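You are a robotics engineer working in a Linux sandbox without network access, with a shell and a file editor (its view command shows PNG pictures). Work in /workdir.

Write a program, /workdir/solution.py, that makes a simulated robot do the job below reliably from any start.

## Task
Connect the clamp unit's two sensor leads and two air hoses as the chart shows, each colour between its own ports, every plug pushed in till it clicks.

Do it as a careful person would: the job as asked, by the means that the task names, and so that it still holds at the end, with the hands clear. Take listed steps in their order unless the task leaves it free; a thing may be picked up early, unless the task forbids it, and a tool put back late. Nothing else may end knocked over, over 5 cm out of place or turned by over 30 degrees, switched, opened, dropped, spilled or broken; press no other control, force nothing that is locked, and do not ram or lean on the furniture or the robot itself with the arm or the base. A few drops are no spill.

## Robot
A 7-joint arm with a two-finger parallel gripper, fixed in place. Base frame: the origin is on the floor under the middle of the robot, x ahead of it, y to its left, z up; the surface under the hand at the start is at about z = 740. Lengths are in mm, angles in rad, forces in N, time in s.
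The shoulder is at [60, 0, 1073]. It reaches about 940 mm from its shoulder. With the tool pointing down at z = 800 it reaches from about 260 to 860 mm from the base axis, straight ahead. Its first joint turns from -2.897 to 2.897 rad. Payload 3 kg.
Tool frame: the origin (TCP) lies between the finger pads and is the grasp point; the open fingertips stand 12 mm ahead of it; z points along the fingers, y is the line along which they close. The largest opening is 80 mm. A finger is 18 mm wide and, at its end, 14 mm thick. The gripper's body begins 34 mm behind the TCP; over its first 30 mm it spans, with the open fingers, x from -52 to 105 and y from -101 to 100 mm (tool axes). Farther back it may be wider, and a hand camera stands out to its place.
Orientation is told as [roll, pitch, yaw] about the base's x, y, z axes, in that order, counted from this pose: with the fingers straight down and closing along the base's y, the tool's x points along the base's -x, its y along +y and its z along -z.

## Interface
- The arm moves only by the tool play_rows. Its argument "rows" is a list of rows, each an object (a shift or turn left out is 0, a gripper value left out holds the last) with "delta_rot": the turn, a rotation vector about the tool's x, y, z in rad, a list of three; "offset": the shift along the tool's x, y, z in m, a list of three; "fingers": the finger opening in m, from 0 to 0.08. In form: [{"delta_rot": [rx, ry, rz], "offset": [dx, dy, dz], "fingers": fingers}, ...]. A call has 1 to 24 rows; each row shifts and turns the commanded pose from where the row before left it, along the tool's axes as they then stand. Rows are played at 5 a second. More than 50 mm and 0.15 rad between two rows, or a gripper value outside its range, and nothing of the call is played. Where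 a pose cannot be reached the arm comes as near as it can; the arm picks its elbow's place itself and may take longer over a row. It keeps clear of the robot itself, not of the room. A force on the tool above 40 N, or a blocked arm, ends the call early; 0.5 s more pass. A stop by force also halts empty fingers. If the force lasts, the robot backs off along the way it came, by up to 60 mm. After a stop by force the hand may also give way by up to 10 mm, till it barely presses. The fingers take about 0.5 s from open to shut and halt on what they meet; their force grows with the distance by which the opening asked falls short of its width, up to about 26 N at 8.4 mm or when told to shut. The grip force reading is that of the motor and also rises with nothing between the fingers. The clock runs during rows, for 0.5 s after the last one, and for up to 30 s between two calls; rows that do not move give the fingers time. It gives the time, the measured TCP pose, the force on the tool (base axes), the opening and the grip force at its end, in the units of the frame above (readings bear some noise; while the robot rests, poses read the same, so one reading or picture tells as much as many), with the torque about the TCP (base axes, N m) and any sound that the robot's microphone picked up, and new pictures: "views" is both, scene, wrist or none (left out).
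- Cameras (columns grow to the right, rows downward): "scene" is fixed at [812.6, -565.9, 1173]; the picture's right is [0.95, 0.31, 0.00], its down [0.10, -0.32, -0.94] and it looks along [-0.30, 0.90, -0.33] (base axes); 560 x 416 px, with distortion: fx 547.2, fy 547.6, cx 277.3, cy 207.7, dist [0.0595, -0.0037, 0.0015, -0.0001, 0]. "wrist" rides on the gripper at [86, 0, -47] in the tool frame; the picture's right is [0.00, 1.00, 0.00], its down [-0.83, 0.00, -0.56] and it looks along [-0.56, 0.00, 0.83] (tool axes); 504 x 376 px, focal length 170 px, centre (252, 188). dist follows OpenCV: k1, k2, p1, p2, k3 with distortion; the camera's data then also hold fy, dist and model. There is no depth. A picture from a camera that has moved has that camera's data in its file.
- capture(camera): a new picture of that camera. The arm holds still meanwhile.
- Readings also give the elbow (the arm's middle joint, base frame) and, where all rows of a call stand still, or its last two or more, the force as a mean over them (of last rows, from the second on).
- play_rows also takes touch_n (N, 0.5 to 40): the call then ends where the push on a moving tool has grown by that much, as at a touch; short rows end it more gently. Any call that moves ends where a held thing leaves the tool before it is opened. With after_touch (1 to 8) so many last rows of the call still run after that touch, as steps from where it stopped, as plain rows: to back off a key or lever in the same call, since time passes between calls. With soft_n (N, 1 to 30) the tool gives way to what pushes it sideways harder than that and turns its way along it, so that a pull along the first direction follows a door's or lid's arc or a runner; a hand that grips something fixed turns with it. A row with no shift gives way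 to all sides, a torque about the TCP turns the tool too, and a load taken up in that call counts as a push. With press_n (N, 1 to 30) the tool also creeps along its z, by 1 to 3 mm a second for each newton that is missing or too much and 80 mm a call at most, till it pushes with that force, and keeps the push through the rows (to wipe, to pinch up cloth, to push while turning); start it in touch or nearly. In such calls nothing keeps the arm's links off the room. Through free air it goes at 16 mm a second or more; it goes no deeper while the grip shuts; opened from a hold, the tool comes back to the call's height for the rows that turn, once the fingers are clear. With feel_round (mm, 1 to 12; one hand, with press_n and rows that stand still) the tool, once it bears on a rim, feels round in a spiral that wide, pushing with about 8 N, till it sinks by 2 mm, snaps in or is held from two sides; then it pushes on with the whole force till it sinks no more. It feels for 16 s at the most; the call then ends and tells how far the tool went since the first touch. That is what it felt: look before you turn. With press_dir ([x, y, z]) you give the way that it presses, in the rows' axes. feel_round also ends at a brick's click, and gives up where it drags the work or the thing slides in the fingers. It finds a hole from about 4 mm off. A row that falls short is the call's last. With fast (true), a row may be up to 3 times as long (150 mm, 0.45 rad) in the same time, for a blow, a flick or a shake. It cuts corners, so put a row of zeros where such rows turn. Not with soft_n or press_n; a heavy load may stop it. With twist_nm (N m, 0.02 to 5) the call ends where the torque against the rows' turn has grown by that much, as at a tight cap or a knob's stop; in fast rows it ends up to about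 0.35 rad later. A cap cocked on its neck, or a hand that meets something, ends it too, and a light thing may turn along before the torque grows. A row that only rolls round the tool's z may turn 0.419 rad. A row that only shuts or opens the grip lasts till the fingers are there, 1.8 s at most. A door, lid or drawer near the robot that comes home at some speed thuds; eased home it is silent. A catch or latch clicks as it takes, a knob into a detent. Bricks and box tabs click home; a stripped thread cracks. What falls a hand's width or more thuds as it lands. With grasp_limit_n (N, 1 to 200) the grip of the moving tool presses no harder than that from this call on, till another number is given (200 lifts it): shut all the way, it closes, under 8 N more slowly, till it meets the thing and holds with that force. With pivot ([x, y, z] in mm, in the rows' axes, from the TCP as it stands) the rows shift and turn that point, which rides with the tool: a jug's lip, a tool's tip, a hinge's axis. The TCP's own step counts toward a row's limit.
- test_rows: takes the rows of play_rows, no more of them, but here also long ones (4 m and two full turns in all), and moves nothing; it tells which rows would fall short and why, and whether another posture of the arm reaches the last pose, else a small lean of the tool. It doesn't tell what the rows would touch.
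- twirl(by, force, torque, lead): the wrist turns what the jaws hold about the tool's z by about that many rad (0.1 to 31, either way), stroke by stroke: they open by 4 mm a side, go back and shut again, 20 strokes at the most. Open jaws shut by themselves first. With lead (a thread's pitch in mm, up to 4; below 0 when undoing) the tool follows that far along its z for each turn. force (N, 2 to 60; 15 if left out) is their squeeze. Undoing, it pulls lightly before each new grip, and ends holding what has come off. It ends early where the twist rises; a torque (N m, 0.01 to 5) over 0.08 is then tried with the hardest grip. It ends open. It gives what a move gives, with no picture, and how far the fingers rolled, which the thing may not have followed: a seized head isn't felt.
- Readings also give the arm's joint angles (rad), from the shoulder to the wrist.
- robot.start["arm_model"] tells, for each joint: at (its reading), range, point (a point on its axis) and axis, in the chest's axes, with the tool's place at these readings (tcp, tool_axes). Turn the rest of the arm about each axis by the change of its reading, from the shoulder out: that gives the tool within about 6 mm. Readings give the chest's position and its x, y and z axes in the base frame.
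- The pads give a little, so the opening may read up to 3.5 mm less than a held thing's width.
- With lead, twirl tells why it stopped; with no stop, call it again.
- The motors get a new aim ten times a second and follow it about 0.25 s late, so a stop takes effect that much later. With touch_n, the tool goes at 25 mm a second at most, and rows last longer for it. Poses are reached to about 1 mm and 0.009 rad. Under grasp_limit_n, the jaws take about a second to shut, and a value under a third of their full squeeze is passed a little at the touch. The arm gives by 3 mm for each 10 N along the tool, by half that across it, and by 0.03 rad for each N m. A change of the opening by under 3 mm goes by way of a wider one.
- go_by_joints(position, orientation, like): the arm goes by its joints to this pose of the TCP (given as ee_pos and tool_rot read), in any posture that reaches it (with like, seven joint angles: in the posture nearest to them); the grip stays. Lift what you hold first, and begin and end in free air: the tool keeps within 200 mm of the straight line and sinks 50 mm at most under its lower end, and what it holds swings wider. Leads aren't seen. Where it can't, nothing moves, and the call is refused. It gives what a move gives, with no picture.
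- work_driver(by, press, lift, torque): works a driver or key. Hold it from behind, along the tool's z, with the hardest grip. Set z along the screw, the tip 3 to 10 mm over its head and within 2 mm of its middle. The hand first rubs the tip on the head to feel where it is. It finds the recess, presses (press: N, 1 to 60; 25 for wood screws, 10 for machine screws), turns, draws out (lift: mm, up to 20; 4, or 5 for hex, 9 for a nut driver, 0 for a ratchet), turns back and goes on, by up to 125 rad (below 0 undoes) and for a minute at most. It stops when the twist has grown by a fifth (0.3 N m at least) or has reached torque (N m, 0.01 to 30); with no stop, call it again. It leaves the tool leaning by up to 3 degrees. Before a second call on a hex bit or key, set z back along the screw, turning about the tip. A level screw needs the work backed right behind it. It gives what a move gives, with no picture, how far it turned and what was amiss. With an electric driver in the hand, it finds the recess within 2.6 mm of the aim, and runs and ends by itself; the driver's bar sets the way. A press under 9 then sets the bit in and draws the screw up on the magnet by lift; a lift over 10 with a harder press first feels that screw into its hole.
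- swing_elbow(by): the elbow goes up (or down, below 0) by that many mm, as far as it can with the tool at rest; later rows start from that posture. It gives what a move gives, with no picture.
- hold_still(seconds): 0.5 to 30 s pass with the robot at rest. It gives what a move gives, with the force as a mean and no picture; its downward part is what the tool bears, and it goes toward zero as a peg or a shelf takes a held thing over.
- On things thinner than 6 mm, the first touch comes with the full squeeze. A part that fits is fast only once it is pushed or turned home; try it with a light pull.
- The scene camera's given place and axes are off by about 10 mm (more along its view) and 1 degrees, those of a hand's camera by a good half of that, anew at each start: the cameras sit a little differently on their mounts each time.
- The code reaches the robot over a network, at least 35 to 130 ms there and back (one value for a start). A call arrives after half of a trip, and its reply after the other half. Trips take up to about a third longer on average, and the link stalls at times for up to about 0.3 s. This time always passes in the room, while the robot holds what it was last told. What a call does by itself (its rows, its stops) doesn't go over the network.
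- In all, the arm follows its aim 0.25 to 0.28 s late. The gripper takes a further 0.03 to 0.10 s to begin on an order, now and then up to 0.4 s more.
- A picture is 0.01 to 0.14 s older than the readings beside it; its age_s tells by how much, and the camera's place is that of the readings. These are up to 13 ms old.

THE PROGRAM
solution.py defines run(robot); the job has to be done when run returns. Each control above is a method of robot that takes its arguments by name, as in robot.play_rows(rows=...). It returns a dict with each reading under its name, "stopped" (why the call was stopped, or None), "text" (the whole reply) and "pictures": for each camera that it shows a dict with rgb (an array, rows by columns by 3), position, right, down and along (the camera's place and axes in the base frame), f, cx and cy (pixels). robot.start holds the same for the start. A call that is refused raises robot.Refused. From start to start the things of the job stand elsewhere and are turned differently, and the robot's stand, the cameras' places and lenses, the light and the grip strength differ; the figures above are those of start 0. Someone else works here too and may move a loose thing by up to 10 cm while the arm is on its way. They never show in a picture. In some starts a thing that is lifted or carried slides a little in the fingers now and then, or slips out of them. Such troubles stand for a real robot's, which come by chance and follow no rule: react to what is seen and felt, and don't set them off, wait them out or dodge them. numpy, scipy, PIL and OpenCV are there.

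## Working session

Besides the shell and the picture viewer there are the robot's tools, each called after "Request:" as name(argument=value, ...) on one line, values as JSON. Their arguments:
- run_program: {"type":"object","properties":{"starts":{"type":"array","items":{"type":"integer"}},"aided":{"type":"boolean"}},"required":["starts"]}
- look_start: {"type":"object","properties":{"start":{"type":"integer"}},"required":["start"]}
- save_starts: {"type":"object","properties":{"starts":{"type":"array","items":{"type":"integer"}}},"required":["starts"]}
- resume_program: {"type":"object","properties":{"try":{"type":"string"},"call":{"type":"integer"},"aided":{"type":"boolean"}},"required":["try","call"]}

Start 0 reads:
time: 0.0
ee_pos: [381.1, 300.3, 1021.7]
tool_rot: [0.0, 0.0, 0.0]
wrist_force: [0.0, -0.4, -0.7]
torque: [0.02, -0.01, 0.01]
grip_width: 80.1
finger_force: 0.0
joint angles: [0.742, -0.262, 0.01, 2.494, 0.003, 0.909, 0.749]
elbow: [57.7, 1.0, 1398.4]
chest position: [0.0, 0.0, 1073.0]
chest axes: [[1.0, 0.0, 0.0], [0.0, 1.0, 0.0], [0.0, 0.0, 1.0]]
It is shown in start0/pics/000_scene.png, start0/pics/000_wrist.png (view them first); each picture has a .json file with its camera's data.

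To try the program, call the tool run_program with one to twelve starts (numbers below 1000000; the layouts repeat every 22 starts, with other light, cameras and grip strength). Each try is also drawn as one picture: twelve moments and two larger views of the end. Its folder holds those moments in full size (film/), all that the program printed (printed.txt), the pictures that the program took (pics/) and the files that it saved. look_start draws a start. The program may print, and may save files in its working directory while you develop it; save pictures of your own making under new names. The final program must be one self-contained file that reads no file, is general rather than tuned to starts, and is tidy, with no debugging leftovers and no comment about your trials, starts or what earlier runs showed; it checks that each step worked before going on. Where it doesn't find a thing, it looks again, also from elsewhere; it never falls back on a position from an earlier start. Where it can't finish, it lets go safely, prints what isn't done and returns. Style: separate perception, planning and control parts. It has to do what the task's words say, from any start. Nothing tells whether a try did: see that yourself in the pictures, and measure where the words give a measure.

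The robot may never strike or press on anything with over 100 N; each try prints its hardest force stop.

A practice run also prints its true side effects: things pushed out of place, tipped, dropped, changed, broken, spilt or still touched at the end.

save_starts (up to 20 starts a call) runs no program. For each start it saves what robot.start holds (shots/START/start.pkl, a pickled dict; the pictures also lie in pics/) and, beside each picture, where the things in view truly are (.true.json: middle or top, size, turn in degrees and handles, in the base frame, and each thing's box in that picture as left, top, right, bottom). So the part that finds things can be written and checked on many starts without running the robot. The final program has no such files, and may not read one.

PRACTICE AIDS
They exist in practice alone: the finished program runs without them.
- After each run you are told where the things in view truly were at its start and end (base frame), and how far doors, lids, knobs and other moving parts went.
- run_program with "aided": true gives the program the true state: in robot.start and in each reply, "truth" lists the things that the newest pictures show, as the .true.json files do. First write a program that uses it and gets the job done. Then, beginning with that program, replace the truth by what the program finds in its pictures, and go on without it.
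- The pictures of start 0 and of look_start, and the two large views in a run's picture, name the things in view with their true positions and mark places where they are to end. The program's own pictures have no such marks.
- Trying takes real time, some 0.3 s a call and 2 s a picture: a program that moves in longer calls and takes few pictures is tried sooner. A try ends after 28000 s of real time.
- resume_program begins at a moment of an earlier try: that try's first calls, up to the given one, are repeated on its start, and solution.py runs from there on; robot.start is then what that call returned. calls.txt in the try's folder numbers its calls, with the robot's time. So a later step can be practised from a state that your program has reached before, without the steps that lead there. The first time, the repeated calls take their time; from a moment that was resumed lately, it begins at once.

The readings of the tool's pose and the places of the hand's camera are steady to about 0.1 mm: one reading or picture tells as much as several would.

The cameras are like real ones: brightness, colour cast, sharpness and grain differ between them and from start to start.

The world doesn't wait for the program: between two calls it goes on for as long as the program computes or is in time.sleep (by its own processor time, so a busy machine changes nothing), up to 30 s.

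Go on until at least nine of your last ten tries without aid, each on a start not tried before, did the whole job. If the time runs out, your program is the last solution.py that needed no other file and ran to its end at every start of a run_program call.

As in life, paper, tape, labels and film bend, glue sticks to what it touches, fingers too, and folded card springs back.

```bash
cd /workdir; ls -laR . | head -50; cat start0/pics/*.json; nproc; free -g; python3 -c "import cv2, numpy, scipy; print(cv2.__version__, numpy.__version__, scipy.__version__)"; pip list 2>/dev/null
```

```text
.:
total 16
drwxr-xr-x  4 agent agent 4096 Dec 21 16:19 .
drwxr-xr-x 22 root  root  4096 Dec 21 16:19 ..
drwxr-xr-x  2 agent agent 4096 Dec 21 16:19 pics
drwxr-xr-x  3 agent agent 4096 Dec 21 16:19 start0

./pics:
total 8
drwxr-xr-x 2 agent agent 4096 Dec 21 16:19 .
drwxr-xr-x 4 agent agent 4096 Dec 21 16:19 ..

./start0:
total 12
drwxr-xr-x 3 agent agent 4096 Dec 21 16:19 .
drwxr-xr-x 4 agent agent 4096 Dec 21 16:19 ..
drwxr-xr-x 2 agent agent 4096 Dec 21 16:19 pics

./start0/pics:
total 612
drwxr-xr-x 2 agent agent   4096 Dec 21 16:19 .
drwxr-xr-x 3 agent agent   4096 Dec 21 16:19 ..
-rw-r--r-- 1 agent agent    274 Jan  1  1970 000_scene.json
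-rw-r--r-- 1 agent agent 343389 Jan  1  1970 000_scene.png
-rw-r--r-- 1 agent agent    195 Jan  1  1970 000_wrist.json
-rw-r--r-- 1 agent agent 265349 Jan  1  1970 000_wrist.png
{"position": [812.6, -565.9, 1173.0], "right": [0.9495, 0.3138, 0.0], "down": [0.1047, -0.3167, -0.9427], "along": [-0.2958, 0.8951, -0.3336], "f": 547.2, "cx": 277.3, "cy": 207.7, "fy": 547.6, "dist": [0.0595, -0.0037, 0.0015, -0.0001, 0], "model": "radial", "age_s": 0.09}{"position": [295.2, 301.0, 1069.7], "right": [-0.0003, 1.0, -0.0003], "down": [0.8284, 0.0005, 0.5601], "along": [0.5601, -0.0001, -0.8284], "f": 170.2, "cx": 252.0, "cy": 188.0, "age_s": 0.036}2
               total        used        free      shared  buff/cache   available
Mem:               3           0           3           0           0           3
Swap:              0           0           0
4.12.0 2.3.5 1.16.1
```

View /workdir/start0/pics/000_scene.png

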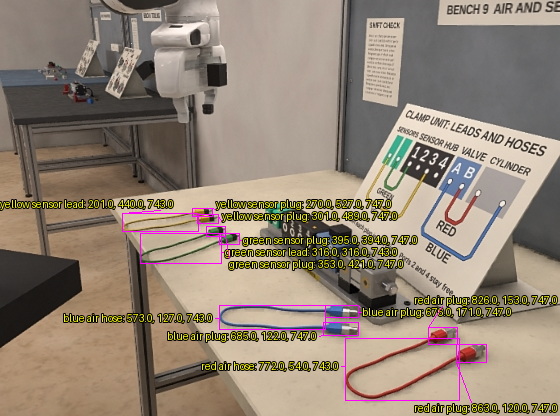

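View /workdir/start0/pics/000_wrist.png

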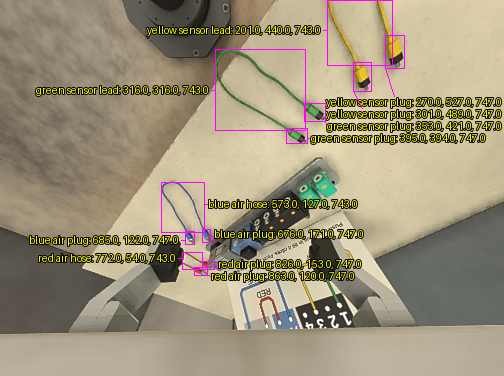

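Request:
save_starts(starts=[0,1,2,3,4,5,6,7,8,9,10,11,12,13,14,15,16,17,18,19])

```text
shots/0: start.pkl, pics/000_scene.true.json, pics/000_wrist.true.json
shots/1: start.pkl, pics/000_scene.true.json, pics/000_wrist.true.json
shots/2: start.pkl, pics/000_scene.true.json, pics/000_wrist.true.json
shots/3: start.pkl, pics/000_scene.true.json, pics/000_wrist.true.json
shots/4: start.pkl, pics/000_scene.true.json, pics/000_wrist.true.json
shots/5: start.pkl, pics/000_scene.true.json, pics/000_wrist.true.json
shots/6: start.pkl, pics/000_scene.true.json, pics/000_wrist.true.json
shots/7: start.pkl, pics/000_scene.true.json, pics/000_wrist.true.json
shots/8: start.pkl, pics/000_scene.true.json, pics/000_wrist.true.json
shots/9: start.pkl, pics/000_scene.true.json, pics/000_wrist.true.json
shots/10: start.pkl, pics/000_scene.true.json, pics/000_wrist.true.json
shots/11: start.pkl, pics/000_scene.true.json, pics/000_wrist.true.json
shots/12: start.pkl, pics/000_scene.true.json, pics/000_wrist.true.json
shots/13: start.pkl, pics/000_scene.true.json, pics/000_wrist.true.json
shots/14: start.pkl, pics/000_scene.true.json, pics/000_wrist.true.json
shots/15: start.pkl, pics/000_scene.true.json, pics/000_wrist.true.json
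shots/16: start.pkl, pics/000_scene.true.json, pics/000_wrist.true.json
shots/17: start.pkl, pics/000_scene.true.json, pics/000_wrist.true.json
shots/18: start.pkl, pics/000_scene.true.json, pics/000_wrist.true.json
shots/19: start.pkl, pics/000_scene.true.json, pics/000_wrist.true.json
```

Request:
look_start(start=1)

```text
time: 0.0
ee_pos: [352.1, 334.0, 1044.7]
tool_rot: [0.0, 0.0, 0.0]
wrist_force: [-0.7, -1.1, -0.5]
torque: [0.0, -0.01, 0.03]
grip_width: 80.1
finger_force: 0.1
joint angles: [0.923, -0.281, -0.068, 2.449, -0.023, 0.974, 0.869]
elbow: [57.3, -9.2, 1399.7]
chest position: [0.2, 0.0, 1073.0]
chest axes: [[1.0, 0.0002, 0.0], [-0.0002, 1.0, 0.0], [0.0, 0.0, 1.0]]
pictures: runs/002_start1/pics/000_scene.png, runs/002_start1/pics/000_wrist.png
```

```bash
cd /workdir; ls -R shots/0 runs; cat shots/0/pics/000_scene.true.json; echo; cat shots/0/pics/000_wrist.true.json; python3 -c "
import pickle
d=pickle.load(open('shots/0/start.pkl','rb'))
for k,v in d.items():
    if k=='pictures':
        for c,p in v.items():
            print(c,{a:(b if a!='rgb' else b.shape) for a,b in p.items()})
    else: print(k,':',v)
"
```

```text
runs:
002_start1

runs/002_start1:
pics

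runs/002_start1/pics:
000_scene.json
000_scene.png
000_wrist.json
000_wrist.png

shots/0:
pics
start.pkl

shots/0/pics:
000_scene.json
000_scene.png
000_scene.true.json
000_wrist.json
000_wrist.png
000_wrist.true.json
{"time_s": 0.0, "things": [{"name": "yellow sensor lead", "centre": [201.0, 440.0, 743.0], "corners": [[284.0, 475.0, 747.0], [253.0, 514.0, 747.0], [139.0, 407.0, 742.0], [164.0, 380.0, 742.0]], "top_z": 747.0, "box": [122, 213, 198, 231]}, {"name": "yellow sensor plug", "centre": [270.0, 527.0, 747.0], "size": [14.0, 14.0, 48.0], "yaw": -51.0, "tilt": 90, "foot_top_z": [740.0, 754.0], "box": [192, 208, 212, 216]}, {"name": "yellow sensor plug", "centre": [301.0, 489.0, 747.0], "size": [14.0, 14.0, 48.0], "yaw": -51.0, "tilt": 90, "foot_top_z": [740.0, 754.0], "box": [197, 214, 218, 223]}, {"name": "green sensor lead", "centre": [316.0, 316.0, 743.0], "corners": [[291.0, 250.0, 742.0], [383.0, 376.0, 747.0], [341.0, 402.0, 747.0], [263.0, 272.0, 742.0]], "top_z": 747.0, "box": [140, 233, 221, 263]}, {"name": "green sensor plug", "centre": [353.0, 421.0, 747.0], "size": [14.0, 14.0, 48.0], "yaw": -32.0, "tilt": 90, "foot_top_z": [740.0, 754.0], "box": [206, 226, 225, 236]}, {"name": "green sensor plug", "centre": [395.0, 394.0, 747.0], "size": [14.0, 14.0, 48.0], "yaw": -32.0, "tilt": 90, "foot_top_z": [740.0, 754.0], "box": [219, 233, 239, 244]}, {"name": "blue air hose", "centre": [573.0, 127.0, 743.0], "corners": [[662.0, 118.0, 747.0], [653.0, 167.0, 747.0], [503.0, 133.0, 742.0], [511.0, 94.0, 742.0]], "top_z": 747.0, "box": [219, 305, 325, 329]}, {"name": "blue air plug", "centre": [676.0, 171.0, 747.0], "size": [14.0, 14.0, 51.0], "yaw": -80.0, "tilt": 90, "foot_top_z": [740.0, 754.0], "box": [325, 305, 358, 317]}, {"name": "blue air plug", "centre":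 [685.0, 122.0, 747.0], "size": [14.0, 14.0, 51.0], "yaw": -80.0, "tilt": 90, "foot_top_z": [740.0, 754.0], "box": [323, 322, 358, 335]}, {"name": "red air hose", "centre": [772.0, 54.0, 743.0], "corners": [[745.0, -10.0, 742.0], [848.0, 102.0, 747.0], [810.0, 135.0, 747.0], [715.0, 15.0, 742.0]], "top_z": 747.0, "box": [345, 338, 459, 400]}, {"name": "red air plug", "centre": [826.0, 153.0, 747.0], "size": [14.0, 14.0, 51.0], "yaw": -42.0, "tilt": 90, "foot_top_z": [740.0, 754.0], "box": [428, 327, 457, 344]}, {"name": "red air plug", "centre": [863.0, 120.0, 747.0], "size": [14.0, 14.0, 51.0], "yaw": -42.0, "tilt": 90, "foot_top_z": [740.0, 754.0], "box": [456, 344, 486, 362]}]}
{"time_s": 0.0, "things": [{"name": "yellow sensor lead", "centre": [201.0, 440.0, 743.0], "corners": [[284.0, 475.0, 747.0], [253.0, 514.0, 747.0], [139.0, 407.0, 742.0], [164.0, 380.0, 742.0]], "top_z": 747.0, "box": [327, 0, 392, 65]}, {"name": "yellow sensor plug", "centre": [270.0, 527.0, 747.0], "size": [14.0, 14.0, 48.0], "yaw": -51.0, "tilt": 90, "foot_top_z": [740.0, 754.0], "box": [385, 35, 404, 68]}, {"name": "yellow sensor plug", "centre": [301.0, 489.0, 747.0], "size": [14.0, 14.0, 48.0], "yaw": -51.0, "tilt": 90, "foot_top_z": [740.0, 754.0], "box": [353, 62, 371, 91]}, {"name": "green sensor lead", "centre": [316.0, 316.0, 743.0], "corners": [[291.0, 250.0, 742.0], [383.0, 376.0, 747.0], [341.0, 402.0, 747.0], [263.0, 272.0, 742.0]], "top_z": 747.0, "box": [215, 49, 305, 130]}, {"name": "green sensor plug", "centre": [353.0, 421.0, 747.0], "size": [14.0, 14.0, 48.0], "yaw": -32.0, "tilt": 90, "foot_top_z": [740.0, 754.0], "box": [304, 103, 325, 121]}, {"name": "green sensor plug", "centre": [395.0, 394.0, 747.0], "size": [14.0, 14.0, 48.0], "yaw": -32.0, "tilt": 90, "foot_top_z":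 [740.0, 754.0], "box": [286, 128, 307, 143]}, {"name": "blue air hose", "centre": [573.0, 127.0, 743.0], "corners": [[662.0, 118.0, 747.0], [653.0, 167.0, 747.0], [503.0, 133.0, 742.0], [511.0, 94.0, 742.0]], "top_z": 747.0, "box": [161, 182, 204, 232]}, {"name": "blue air plug", "centre": [676.0, 171.0, 747.0], "size": [14.0, 14.0, 51.0], "yaw": -80.0, "tilt": 90, "foot_top_z": [740.0, 754.0], "box": [202, 229, 210, 242]}, {"name": "blue air plug", "centre": [685.0, 122.0, 747.0], "size": [14.0, 14.0, 51.0], "yaw": -80.0, "tilt": 90, "foot_top_z": [740.0, 754.0], "box": [185, 231, 194, 244]}, {"name": "red air hose", "centre": [772.0, 54.0, 743.0], "corners": [[745.0, -10.0, 742.0], [848.0, 102.0, 747.0], [810.0, 135.0, 747.0], [715.0, 15.0, 742.0]], "top_z": 747.0, "box": [182, 252, 202, 269]}, {"name": "red air plug", "centre": [826.0, 153.0, 747.0], "size": [14.0, 14.0, 51.0], "yaw": -42.0, "tilt": 90, "foot_top_z": [740.0, 754.0], "box": [202, 261, 214, 269]}, {"name": "red air plug", "centre": [863.0, 120.0, 747.0], "size": [14.0, 14.0, 51.0], "yaw": -42.0, "tilt": 90, "foot_top_z": [740.0, 754.0], "box": [194, 267, 207, 275]}]}stopped : None
text : time: 0.0
ee_pos: [381.1, 300.3, 1021.7]
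tool_rot: [0.0, 0.0, 0.0]
wrist_force: [0.0, -0.4, -0.7]
torque: [0.02, -0.01, 0.01]
grip_width: 80.1
finger_force: 0.0
joint angles: [0.742, -0.262, 0.01, 2.494, 0.003, 0.909, 0.749]
elbow: [57.7, 1.0, 1398.4]
chest position: [0.0, 0.0, 1073.0]
chest axes: [[1.0, 0.0, 0.0], [0.0, 1.0, 0.0], [0.0, 0.0, 1.0]]
time : 0.0
ee_pos : [381.1, 300.3, 1021.7]
tool_rot : [0.0, 0.0, 0.0]
wrist_force : [0.0, -0.4, -0.7]
torque : [0.02, -0.01, 0.01]
grip_width : 80.1
finger_force : 0.0
joint angles : [0.742, -0.262, 0.01, 2.494, 0.003, 0.909, 0.749]
elbow : [57.7, 1.0, 1398.4]
chest position : [0.0, 0.0, 1073.0]
chest axes : [[1.0, 0.0, 0.0], [0.0, 1.0, 0.0], [0.0, 0.0, 1.0]]
scene {'position': array([ 812.6, -565.9, 1173. ]), 'right': array([0.9495, 0.3138, 0.    ]), 'down': array([ 0.1047, -0.3167, -0.9427]), 'along': array([-0.2958,  0.8951, -0.3336]), 'f': 547.2, 'cx': 277.3, 'cy': 207.7, 'fy': 547.6, 'dist': array([ 0.0595, -0.0037,  0.0015, -0.0001,  0.    ]), 'model': 'radial', 'age_s': 0.09, 'rgb': (416, 560, 3)}
wrist {'position': array([ 295.2,  301. , 1069.7]), 'right': array([-3.e-04,  1.e+00, -3.e-04]), 'down': array([8.284e-01, 5.000e-04, 5.601e-01]), 'along': array([ 5.601e-01, -1.000e-04, -8.284e-01]), 'f': 170.2, 'cx': 252.0, 'cy': 188.0, 'age_s': 0.036, 'rgb': (376, 504, 3)}
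arm_model : {'at': [0.74107, -0.26162, 0.01065, 2.49408, 0.00349, 0.90897, 0.74927], 'range': [[-2.86234, 2.86234], [-1.72788, 1.72788], [-2.86234, 2.86234], [0.10472, 3.03687], [-2.86234, 2.86234], [-0.57596, 3.12414], [-3.64774, 2.07694]], 'point': [[60.0, 0.0, 0.0], [60.0, 0.0, 0.0], [-0.3, -55.2, 305.2], [57.9, -0.7, 326.6], [316.7, 240.3, 155.7], [316.7, 240.3, 155.7], [381.1, 300.2, 48.7]], 'axis': [[0.0, 0.0, 1.0], [-0.675, 0.7378, 0.0], [-0.1908, -0.1746, 0.966], [-0.6826, 0.7308, -0.0028], [0.5777, 0.5373, -0.6145], [-0.681, 0.7323, 0.0], [0.0001, 0.0001, -1.0]], 'slides': [False, False, False, False, False, False, False], 'tcp': [381.1, 300.2, -51.3], 'tool_axes': [[-1.0, 0.0001, -0.0001], [0.0001, 1.0, 0.0001], [0.0001, 0.0001, -1.0]]}
```

```bash
cd /workdir; mkdir -p v; python3 -c "
import pickle,numpy as np,cv2
for cam in ['scene','wrist']:
  for g in range(0,20,6):
    ims=[]
    for s in range(g,min(g+6,20)):
        d=pickle.load(open(f'shots/{s}/start.pkl','rb'))
        im=np.array(d['pictures'][cam]['rgb'])[:,:,::-1].copy()
        cv2.putText(im,str(s),(5,25),0,0.8,(0,0,255),2)
        ims.append(im)
    while len(ims)<6: ims.append(ims[0]*0)
    cv2.imwrite(f'v/{cam}{g}.png',np.vstack([np.hstack(ims[:3]),np.hstack(ims[3:])]))
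"
```

```text
(no output)
```

View /workdir/v/scene0.png

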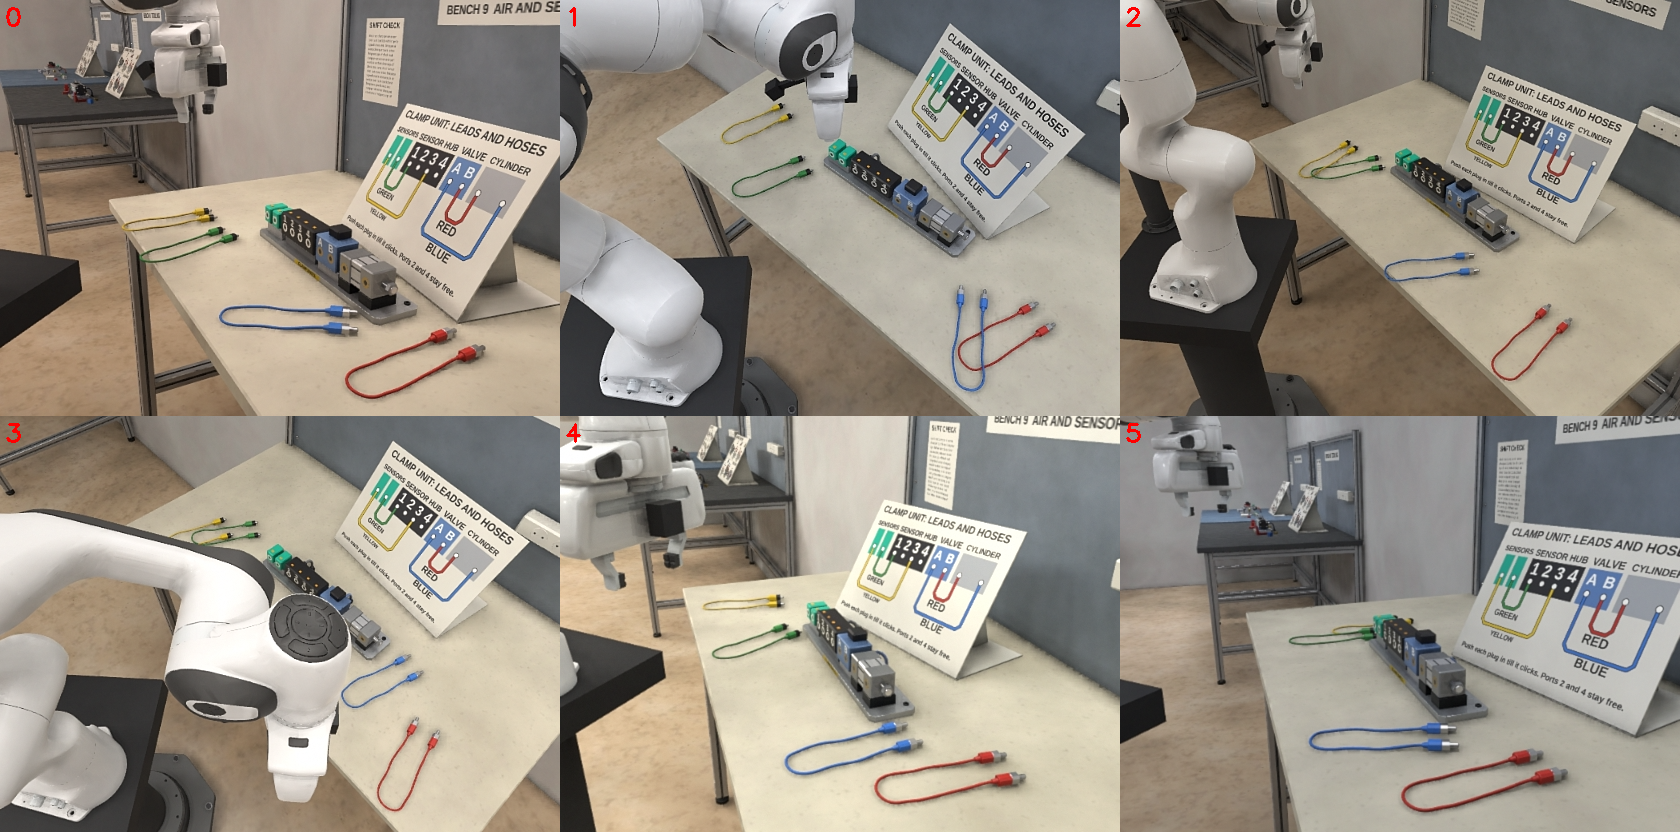

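View /workdir/v/wrist0.png

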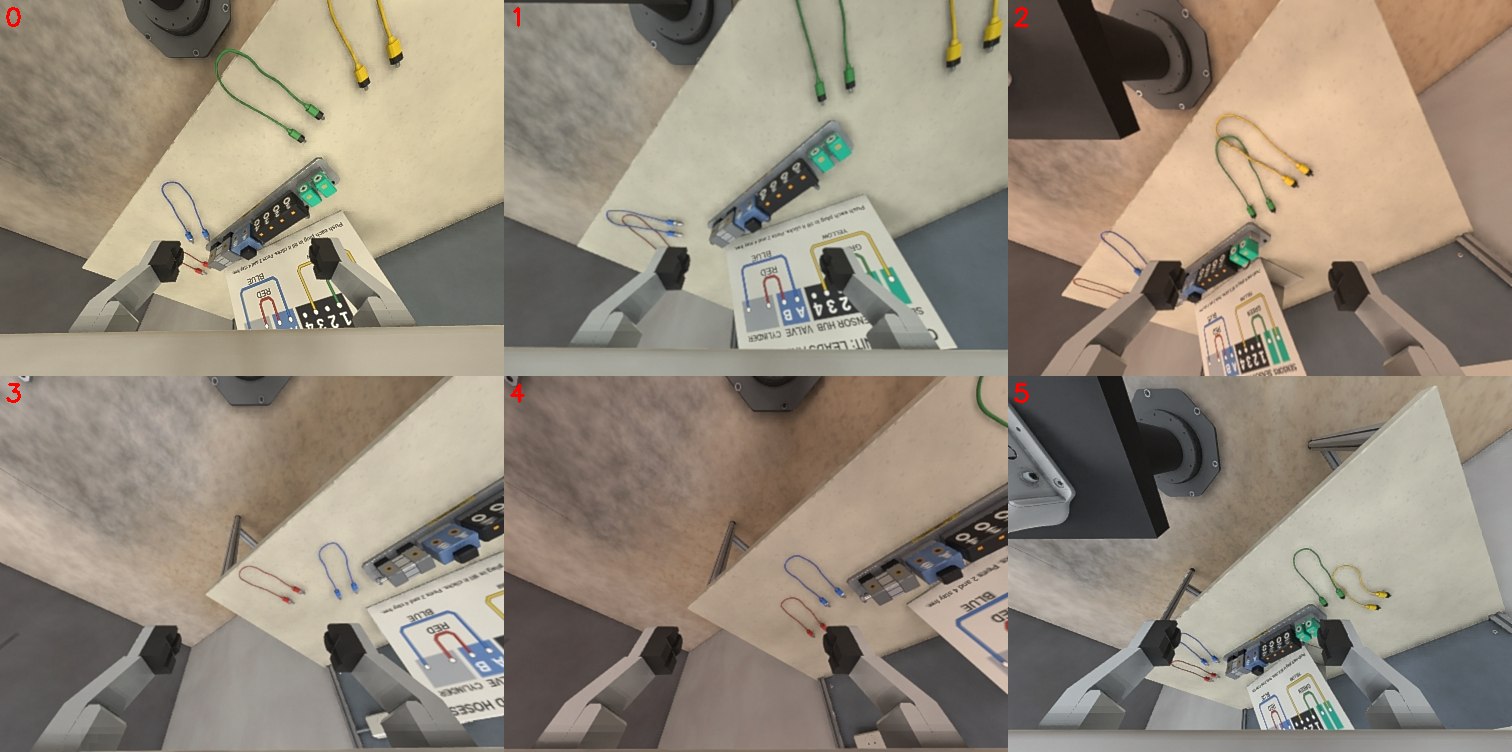

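View /workdir/v/scene6.png

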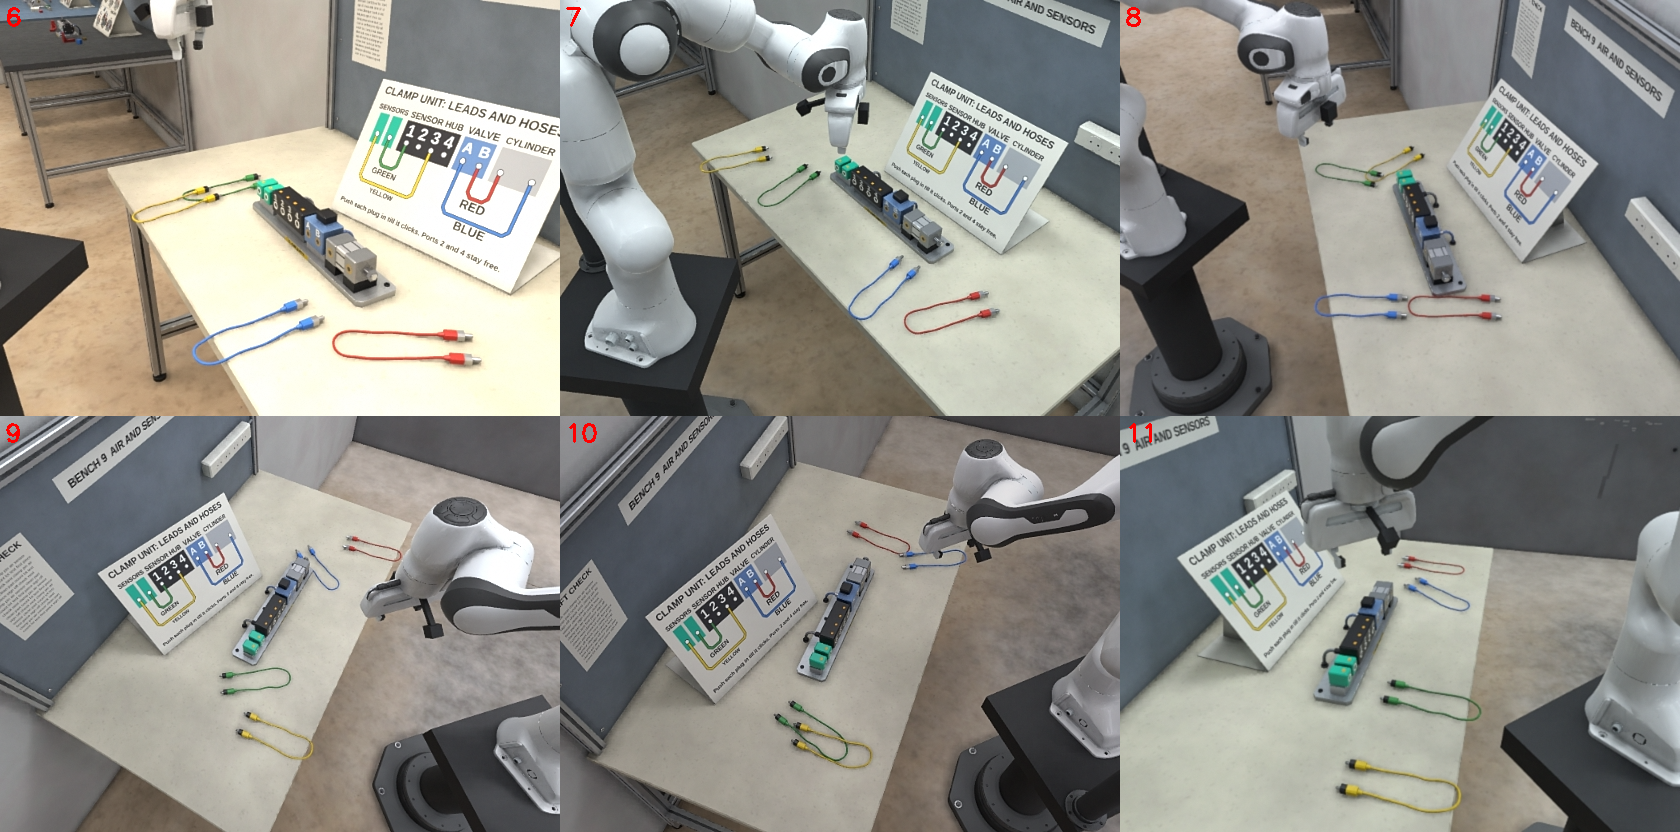

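View /workdir/v/scene12.png

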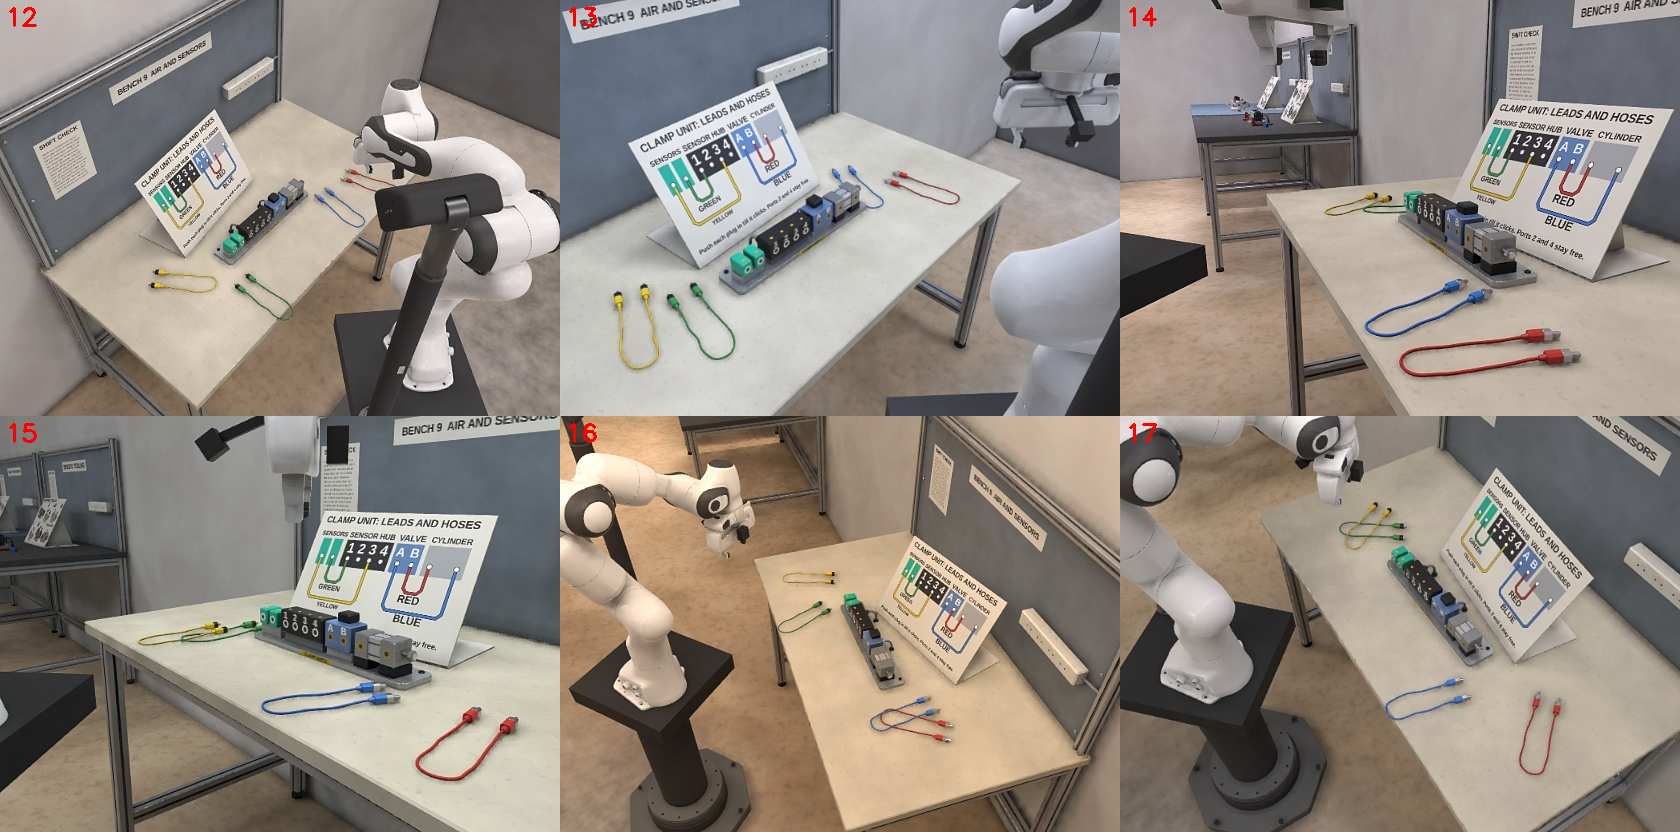

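```bash
cd /workdir; python3 -c "
import pickle,numpy as np,json
for s in range(20):
    d=pickle.load(open(f'shots/{s}/start.pkl','rb'))
    th={}
    for c in ['scene','wrist']:
        for t in json.load(open(f'shots/{s}/pics/000_{c}.true.json'))['things']:
            if 'plug' in t['name']: th[(t['name'],tuple(t['centre']))]=t
    w=d['pictures']['wrist']
    print(s,d['ee_pos'],d['chest position'],d['chest axes'][0],w['rgb'].shape,w['f'],np.round(w['position']-d['ee_pos']),w['along'],w.get('dist'))
    print('   ',' '.join(f\"{k[0][0]}({int(k[1][0])},{int(k[1][1])},{int(k[1][2])};{int(t['yaw'])})\" for k,t in sorted(th.items())))
"
```

```text
0 [381.1, 300.3, 1021.7] [0.0, 0.0, 1073.0] [1.0, 0.0, 0.0] (376, 504, 3) 170.2 [-86.   1.  48.] [ 5.601e-01 -1.000e-04 -8.284e-01] None
    b(676,171,747;-80) b(685,122,747;-80) g(353,421,747;-32) g(395,394,747;-32) r(826,153,747;-42) r(863,120,747;-42) y(270,527,747;-51) y(301,489,747;-51)
1 [352.1, 334.0, 1044.7] [0.2, 0.0, 1073.0] [1.0, 0.0002, 0.0] (376, 504, 3) 170.2 [-86.  -1.  48.] [ 5.623e-01  8.000e-04 -8.269e-01] None
    b(618,100,747;-14) b(665,89,747;-17) g(268,495,747;-66) g(289,449,747;-66) r(750,70,747;-65) r(771,24,747;-63) y(210,697,747;-59) y(236,653,747;-59)
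2 [148.0, 471.3, 1010.1] [-0.2, -0.0, 1072.9] [1.0, 0.0002, 0.0] (376, 504, 3) 170.2 [-85.  -1.  48.] [ 5.633e-01 -7.000e-04 -8.262e-01] None
    b(584,132,747;-76) b(596,84,747;-76) g(316,499,747;-65) g(334,454,747;-68) r(752,-11,747;-39) r(791,-43,747;-39) y(221,563,747;-35) y(249,537,747;-35)
3 [473.8, -0.2, 1080.0] [0.0, 0.0, 1072.9] [1.0, 0.0, 0.0] (376, 504, 3) 170.2 [-85.   0.  48.] [ 5.631e-01  6.000e-04 -8.264e-01] None
    b(742,307,747;-59) b(767,264,747;-59) g(323,746,747;-73) g(336,698,747;-75) r(748,138,747;-32) r(790,111,747;-32) y(226,750,747;-64) y(255,689,747;-66)
4 [456.9, -81.5, 1044.4] [0.1, 0.1, 1073.0] [1.0, 0.0, 0.0] (376, 504, 3) 170.2 [-85.   0.  48.] [ 5.628e-01 -4.000e-04 -8.265e-01] None
    b(701,152,747;-44) b(737,117,747;-44) g(328,419,747;-23) g(374,399,747;-23) r(855,143,747;-50) r(887,104,747;-50) y(210,587,747;-57) y(237,545,747;-57)
5 [84.7, 437.8, 1037.6] [0.1, -0.1, 1073.0] [1.0, 0.0, 0.0] (376, 504, 3) 170.2 [-85.  -1.  48.] [ 5.621e-01 -5.000e-04 -8.271e-01] None
    b(669,271,747;-65) b(690,225,747;-65) g(328,662,747;-53) g(358,622,747;-53) r(803,248,747;-42) r(840,214,747;-42) y(330,779,747;-11) y(379,770,747;-11)
6 [309.8, 466.3, 1081.5] [-0.0, 0.2, 1073.0] [1.0, 0.0, 0.0] (376, 504, 3) 170.2 [-87.  -1.  47.] [ 0.5624 -0.001  -0.8269] None
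    b(631,127,747;-44) b(667,93,747;-44) g(391,588,747;-48) g(424,551,747;-48) r(884,127,747;-78) r(894,78,747;-78) y(302,487,747;-37) y(341,456,747;-38)
7 [400.2, 390.3, 1004.2] [-0.1, -0.1, 1073.0] [1.0, 0.0002, 0.0] (376, 504, 3) 170.2 [-86.  -1.  48.] [ 0.5629 -0.0011 -0.8265] None
    b(543,255,747;-34) b(585,227,747;-34) g(251,580,747;-34) g(293,552,747;-34) r(731,181,747;-65) r(751,136,747;-65) y(111,653,747;-64) y(133,608,747;-64)
8 [406.3, 265.2, 1035.6] [0.1, -0.1, 1073.0] [1.0, 0.0, 0.0] (376, 504, 3) 170.2 [-87.   0.  48.] [ 5.632e-01 -5.000e-04 -8.264e-01] None
    b(697,143,747;-61) b(721,99,747;-61) g(406,505,747;-78) g(416,457,747;-78) r(880,252,747;-63) r(903,207,747;-63) y(426,659,747;-19) y(473,643,747;-19)
9 [382.4, 303.0, 1049.0] [0.0, -0.1, 1073.0] [1.0, 0.0002, 0.0] (376, 504, 3) 170.2 [-85.  -1.  48.] [ 5.615e-01 -4.000e-04 -8.276e-01] None
    b(847,359,747;-82) b(854,309,747;-82) g(420,718,747;-9) g(469,711,747;-9) r(825,171,747;-37) r(865,141,747;-37) y(295,705,747;-40) y(334,673,747;-40)
10 [436.2, 212.2, 1036.9] [0.0, 0.0, 1073.0] [1.0, 0.0002, 0.0] (376, 504, 3) 170.2 [-86.   0.  48.] [ 5.622e-01  1.000e-04 -8.271e-01] None
    b(632,192,747;-17) b(680,177,747;-17) g(314,732,747;-61) g(333,685,747;-56) r(828,293,747;-56) r(856,252,747;-56) y(234,713,747;-52) y(274,691,747;-45)
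11 [415.6, 373.1, 1047.4] [-0.1, -0.2, 1072.8] [1.0, 0.0, 0.0] (376, 504, 3) 170.2 [-86.   1.  48.] [ 0.562  -0.0016 -0.8271] None
    b(694,96,747;-74) b(707,48,747;-74) g(333,373,747;-48) g(367,336,747;-48) r(816,39,747;-49) r(849,1,747;-49) y(193,536,747;-44) y(229,501,747;-44)
12 [401.8, 64.1, 1106.6] [0.1, -0.0, 1072.9] [1.0, 0.0, 0.0] (376, 504, 3) 170.2 [-86.  -1.  48.] [ 0.5622  0.0012 -0.827 ] None
    b(636,192,747;-55) b(665,151,747;-55) g(277,496,747;-45) g(313,460,747;-45) r(719,77,747;-31) r(761,51,747;-31) y(311,754,747;-12) y(360,744,747;-12)
13 [451.3, -90.2, 1063.1] [0.0, -0.0, 1072.8] [1.0, 0.0, 0.0] (376, 504, 3) 170.2 [-85.  -0.  48.] [ 0.5629  0.0015 -0.8265] None
    b(856,266,747;-72) b(871,219,747;-72) g(394,620,747;-54) g(423,580,747;-54) r(802,112,747;-37) r(841,82,747;-37) y(406,730,747;-69) y(424,683,747;-69)
14 [551.1, -10.9, 1088.2] [-0.1, -0.1, 1073.1] [1.0, 0.0, 0.0] (376, 504, 3) 170.2 [-87.  -1.  48.] [ 0.562   0.0009 -0.8272] None
    b(676,204,747;-27) b(721,181,747;-27) r(821,96,747;-57) r(849,54,747;-57) y(293,686,747;-17) y(340,672,747;-17)
15 [547.4, -44.0, 1038.0] [0.1, 0.0, 1073.0] [1.0, 0.0002, 0.0] (376, 504, 3) 170.2 [-86.   1.  48.] [ 0.5627 -0.0013 -0.8266] None
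    b(647,188,747;-69) b(664,141,747;-70) g(381,572,747;-51) g(415,537,747;-49) r(783,97,747;-35) r(824,69,747;-35) y(293,554,747;-50) y(325,511,747;-46)
16 [96.3, 392.3, 1037.6] [-0.1, -0.1, 1073.0] [1.0, 0.0, 0.0] (376, 504, 3) 170.2 [-85.  -0.  48.] [ 5.614e-01  6.000e-04 -8.276e-01] None
    b(792,320,747;-41) b(831,289,747;-43) g(293,561,747;-24) g(339,541,747;-24) r(880,264,747;-82) r(889,213,747;-81) y(249,743,747;-66) y(270,697,747;-66)
17 [274.5, 402.2, 1041.2] [-0.1, -0.1, 1072.9] [1.0, 0.0002, 0.0] (376, 504, 3) 170.2 [-86.  -1.  48.] [ 0.5623  0.0011 -0.827 ] None
    b(632,104,747;-59) b(658,61,747;-59) g(370,606,747;-83) g(379,557,747;-82) r(836,101,747;-8) r(886,94,747;-8) y(272,669,747;-17) y(320,655,747;-17)
18 [548.6, 69.2, 1079.8] [0.2, 0.0, 1073.1] [1.0, 0.0002, 0.0] (376, 504, 3) 170.2 [-86.   1.  48.] [ 5.622e-01  5.000e-04 -8.270e-01] None
    b(829,299,747;-27) b(873,276,747;-27) g(317,585,747;-43) g(353,551,747;-43) r(847,168,747;-73) r(861,120,747;-73) y(324,747,747;-68) y(343,700,747;-68)
19 [154.9, 444.2, 1100.2] [0.1, 0.1, 1073.3] [1.0, 0.0002, 0.0] (376, 504, 3) 170.2 [-84.   1.  45.] [ 0.5628  0.0013 -0.8266] None
    b(557,369,747;-83) b(565,320,747;-82) g(302,566,747;-39) g(341,535,747;-39) r(719,168,747;-36) r(759,139,747;-36) y(242,638,747;-43) y(278,604,747;-43)
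```

```bash
cd /workdir; mkdir -p dev; cat > dev/tools.py <<'EOF'
import numpy as np, cv2, json, pickle, glob, os
def load(path):
    path=path.replace('.png','').replace('.json','')
    d=json.load(open(path+'.json'))
    for k in ('position','right','down','along'): d[k]=np.array(d[k],float)
    d['rgb']=cv2.imread(path+'.png')[:,:,::-1].copy()
    return d
def Rcam(p): return np.array([p['right'],p['down'],p['along']],float)
def project(p,X):
    X=np.atleast_2d(np.asarray(X,float)); c=(X-p['position'])@Rcam(p).T
    x=c[:,0]/c[:,2]; y=c[:,1]/c[:,2]
    if p.get('dist') is not None:
        k1,k2,p1,p2,k3=p['dist']; r2=x*x+y*y; g=1+k1*r2+k2*r2*r2+k3*r2**3
        x,y=x*g+2*p1*x*y+p2*(r2+2*x*x), y*g+p1*(r2+2*y*y)+2*p2*x*y
    return np.stack([p['cx']+p['f']*x,p['cy']+p.get('fy',p['f'])*y],1)
def ray(p,u,v):
    return np.array([(u-p['cx'])/p['f'],(v-p['cy'])/p.get('fy',p['f']),1.])@Rcam(p)
def onz(p,u,v,z):
    d=ray(p,u,v); return p['position']+d*(z-p['position'][2])/d[2]
def ortho(p,o,ex,ey,w,h,s):
    u,v=np.meshgrid(np.arange(w),np.arange(h))
    X=np.asarray(o,float)+u.reshape(-1,1)*s*np.asarray(ex,float)+v.reshape(-1,1)*s*np.asarray(ey,float)
    q=project(p,X).astype(np.float32)
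    behind=((X-p['position'])@p['along'])<1
    q[behind]=-100
    return cv2.remap(np.ascontiguousarray(p['rgb']),q[:,0].reshape(h,w),q[:,1].reshape(h,w),cv2.INTER_CUBIC)
def save(name,im): cv2.imwrite(name,np.ascontiguousarray(im[:,:,::-1]))
def up(im,k): return cv2.resize(im,None,fx=k,fy=k,interpolation=cv2.INTER_CUBIC)
def grid(ims,n):
    h=max(i.shape[0] for i in ims); w=max(i.shape[1] for i in ims)
    ims=[np.pad(i,((0,h-i.shape[0]),(0,w-i.shape[1]),(0,0))) for i in ims]
    while len(ims)%n: ims.append(ims[0]*0)
    return np.vstack([np.hstack(ims[i:i+n]) for i in range(0,len(ims),n)])
def label(im,t):
    im=np.ascontiguousarray(im).copy(); cv2.putText(im,str(t),(4,18),0,0.6,(255,0,255),2); return im
EOF
python3 -c "
import sys; sys.path.insert(0,'dev')
from tools import *
p=load('shots/0/pics/000_wrist')
for uv in [(304,189),(321,180),(256,224),(288,201),(215,255)]: print(onz(p,*uv,775))
p=load('shots/0/pics/000_scene')
for uv in [(262,236),(383,322),(415,313),(461,321),(345,230)]: print(onz(p,*uv,742))
"

```

```text
[496.93129066 410.0752652  775.        ]
[474.82331167 440.71669306 775.        ]
[600.43362687 310.75814215 775.        ]
[528.99613523 380.31384638 775.        ]
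[724.88469771 195.65032491 775.        ]
[455.30625358 414.83204864 742.        ]
[739.02687539 157.03509853 742.        ]
[781.85331417 198.50823357 742.        ]
[848.97693109 196.32887651 742.        ]
[610.92416904 501.23283601 742.        ]
```

```bash
cd /workdir; cat > dev/motion.py <<'EOF'
import numpy as np
from scipy.spatial.transform import Rotation as Rot
R0=np.diag([-1.,1.,-1.])
def tool_R(yaw,pitch=0.,roll=0.):
    return Rot.from_euler('xyz',[roll,pitch,yaw]).as_matrix()@R0
class Arm:
    def __init__(s,robot):
        s.robot=robot; s.last=robot.start
        s.p=np.array(robot.start['ee_pos'],float); s.R=Rot.from_euler('xyz',robot.start['tool_rot']).as_matrix()@R0
    def rows(s,p,R,step=45.,turn=0.14):
        rv=Rot.from_matrix(s.R.T@R).as_rotvec(); d=np.asarray(p,float)-s.p
        n=max(1,int(np.ceil(max(np.linalg.norm(d)/step,np.linalg.norm(rv)/turn))))
        out=[];Rk=s.R
        for i in range(n):
            out.append({'offset':(Rk.T@d/n/1000).tolist(),'delta_rot':(rv/n).tolist()})
            Rk=Rk@Rot.from_rotvec(rv/n).as_matrix()
        return out
    def go(s,p,R=None,step=45.,fingers=None,views='none',**kw):
        R=s.R if R is None else R
        rows=s.rows(p,R,step)
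        if fingers is not None: rows[0]['fingers']=fingers/1000
        for i in range(0,len(rows),24):
            s.last=s.robot.play_rows(rows=rows[i:i+24],views=views if i+24>=len(rows) else 'none',**kw)
        s.p=np.array(p,float); s.R=R
        if s.last['stopped']:
            s.p=np.array(s.last['ee_pos'],float)
        return s.last
EOF
cat dev/motion.py > solution.py; cat >> solution.py <<'EOF'
def run(robot):
    a=Arm(robot)
    yaw=np.radians(48); n=np.array([np.cos(yaw),np.sin(yaw),0]); t=np.array([n[1],-n[0],0]); Z=np.array([0,0,1.])
    o=np.array([455,415,0.])
    r=a.go(o+t*190-n*60+Z*950,tool_R(yaw),views='both'); print(r['text'])
    for s,b,z,pit in [(190,60,880,0),(60,40,830,0),(130,40,830,0),(220,40,830,0),(300,40,830,0),(300,30,790,0),(220,30,790,0),(130,30,790,0),(60,30,790,0),(60,30,850,0)]:
        r=a.go(o+t*s-n*b+Z*z,tool_R(yaw,pit),views='wrist'); print(r['ee_pos'],r['tool_rot'],r['stopped'],r['joint angles'])
    for c,y in [((395,394),58),((270,527),39),((676,171),10)]:
        a.go([a.p[0],a.p[1],880])
        a.go([c[0],c[1],880],tool_R(np.radians(y)))
        r=a.go([c[0],c[1],800],tool_R(np.radians(y)),views='wrist'); print(r['ee_pos'],r['tool_rot'],r['stopped'],r['joint angles'])
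        r=a.go([c[0],c[1],770],tool_R(np.radians(y+90)),views='both'); print(r['ee_pos'],r['tool_rot'],r['stopped'],r['joint angles'])
    print(r['truth'])
EOF
```

```text
(no output)
```

Request:
run_program(starts=[0], aided=true)

```text
start 0: the program ran to its end; ended at 38 s after 23 calls; force stops 5, the hardest at 52 N; side effects: none; picture: runs/003_start0/film.png
truly, at the start (base frame, mm): yellow sensor lead middle [201.0, 440.0, 743.0]; yellow sensor plug middle [270.0, 527.0, 747.0], turned -51.0 degrees; yellow sensor plug middle [301.0, 489.0, 747.0], turned -51.0 degrees; green sensor lead middle [316.0, 316.0, 743.0]; green sensor plug middle [353.0, 421.0, 747.0], turned -32.0 degrees; green sensor plug middle [395.0, 394.0, 747.0], turned -32.0 degrees; blue air hose middle [573.0, 127.0, 743.0]; blue air plug middle [676.0, 171.0, 747.0], turned -80.0 degrees; blue air plug middle [685.0, 122.0, 747.0], turned -80.0 degrees; red air hose middle [772.0, 54.0, 743.0]; red air plug middle [826.0, 153.0, 747.0], turned -42.0 degrees; red air plug middle [863.0, 120.0, 747.0], turned -42.0 degrees
truly, at the end (base frame, mm): yellow sensor lead middle [201.0, 440.0, 743.0]; yellow sensor plug middle [270.0, 527.0, 747.0], turned -51.0 degrees; yellow sensor plug middle [301.0, 489.0, 747.0], turned -51.0 degrees; green sensor lead middle [316.0, 316.0, 743.0]; green sensor plug middle [353.0, 421.0, 747.0], turned -32.0 degrees; green sensor plug middle [395.0, 394.0, 747.0], turned -32.0 degrees; blue air hose middle [573.0, 127.0, 743.0]; blue air plug middle [676.0, 171.0, 747.0], turned -80.0 degrees; blue air plug middle [685.0, 122.0, 747.0], turned -80.0 degrees; red air hose middle [772.0, 54.0, 743.0]; red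 air plug middle [826.0, 153.0, 747.0], turned -42.0 degrees; red air plug middle [863.0, 120.0, 747.0], turned -42.0 degrees
5] stopped in row 8: the force on the tool passed its limit at 52 N (the readings are from after the stop); the commanded pose is now the measured one [0.682, 0.485, 0.148, 2.236, -0.141, 0.412, -0.642]
[438.7, 595.1, 803.6] [0.01, 0.007, -0.32] None [1.079, 0.829, -0.091, 1.539, 0.11, 0.77, 1.258]
[438.1, 595.9, 771.6] [0.007, -0.009, 1.254] None [0.831, 0.906, 0.206, 1.511, -0.225, 0.742, -0.127]
[355.6, 62.3, 796.8] [0.007, 0.01, -0.824] None [0.368, 0.08, -0.087, 2.991, 0.279, 0.072, 0.827]
[358.3, 61.9, 765.3] [0.009, -0.002, 0.748] None [0.14, 0.243, -0.019, 2.946, -0.286, -0.045, -0.342]
[{'name': 'yellow sensor lead', 'centre': [201.0, 440.0, 743.0], 'corners': [[284.0, 475.0, 747.0], [253.0, 514.0, 747.0], [139.0, 407.0, 742.0], [164.0, 380.0, 742.0]], 'top_z': 747.0}, {'name': 'yellow sensor plug', 'centre': [270.0, 527.0, 747.0], 'size': [14.0, 14.0, 48.0], 'yaw': -51.0, 'tilt': 90, 'foot_top_z': [740.0, 754.0]}, {'name': 'yellow sensor plug', 'centre': [301.0, 489.0, 747.0], 'size': [14.0, 14.0, 48.0], 'yaw': -51.0, 'tilt': 90, 'foot_top_z': [740.0, 754.0]}, {'name': 'green sensor lead', 'centre': [316.0, 316.0, 743.0], 'corners': [[291.0, 250.0, 742.0], [383.0, 376.0, 747.0], [341.0, 402.0, 747.0], [263.0, 272.0, 742.0]], 'top_z': 747.0}, {'name': 'green sensor plug', 'centre': [353.0, 421.0, 747.0], 'size': [14.0, 14.0, 48.0], 'yaw': -32.0, 'tilt': 90, 'foot_top_z': [740.0, 754.0]}, {'name': 'green sensor plug', 'centre': [395.0, 394.0, 747.0], 'size': [14.0, 14.0, 48.0], 'yaw': -32.0, 'tilt': 90, 'foot_top_z': [740.0, 754.0]}, {'name': 'blue air hose', 'centre': [573.0, 127.0, 743.0], 'corners': [[662.0, 118.0, 747.0], [653.0, 167.0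, 747.0], [503.0, 133.0, 742.0], [511.0, 94.0, 742.0]], 'top_z': 747.0}, {'name': 'blue air plug', 'centre': [676.0, 171.0, 747.0], 'size': [14.0, 14.0, 51.0], 'yaw': -80.0, 'tilt': 90, 'foot_top_z': [740.0, 754.0]}, {'name': 'blue air plug', 'centre': [685.0, 122.0, 747.0], 'size': [14.0, 14.0, 51.0], 'yaw': -80.0, 'tilt': 90, 'foot_top_z': [740.0, 754.0]}, {'name': 'red air hose', 'centre': [772.0, 54.0, 743.0], 'corners': [[745.0, -10.0, 742.0], [848.0, 102.0, 747.0], [810.0, 135.0, 747.0], [715.0, 15.0, 742.0]], 'top_z': 747.0}, {'name': 'red air plug', 'centre': [826.0, 153.0, 747.0], 'size': [14.0, 14.0, 51.0], 'yaw': -42.0, 'tilt': 90, 'foot_top_z': [740.0, 754.0]}, {'name': 'red air plug', 'centre': [863.0, 120.0, 747.0], 'size': [14.0, 14.0, 51.0], 'yaw': -42.0, 'tilt': 90, 'foot_top_z': [740.0, 754.0]}]
```

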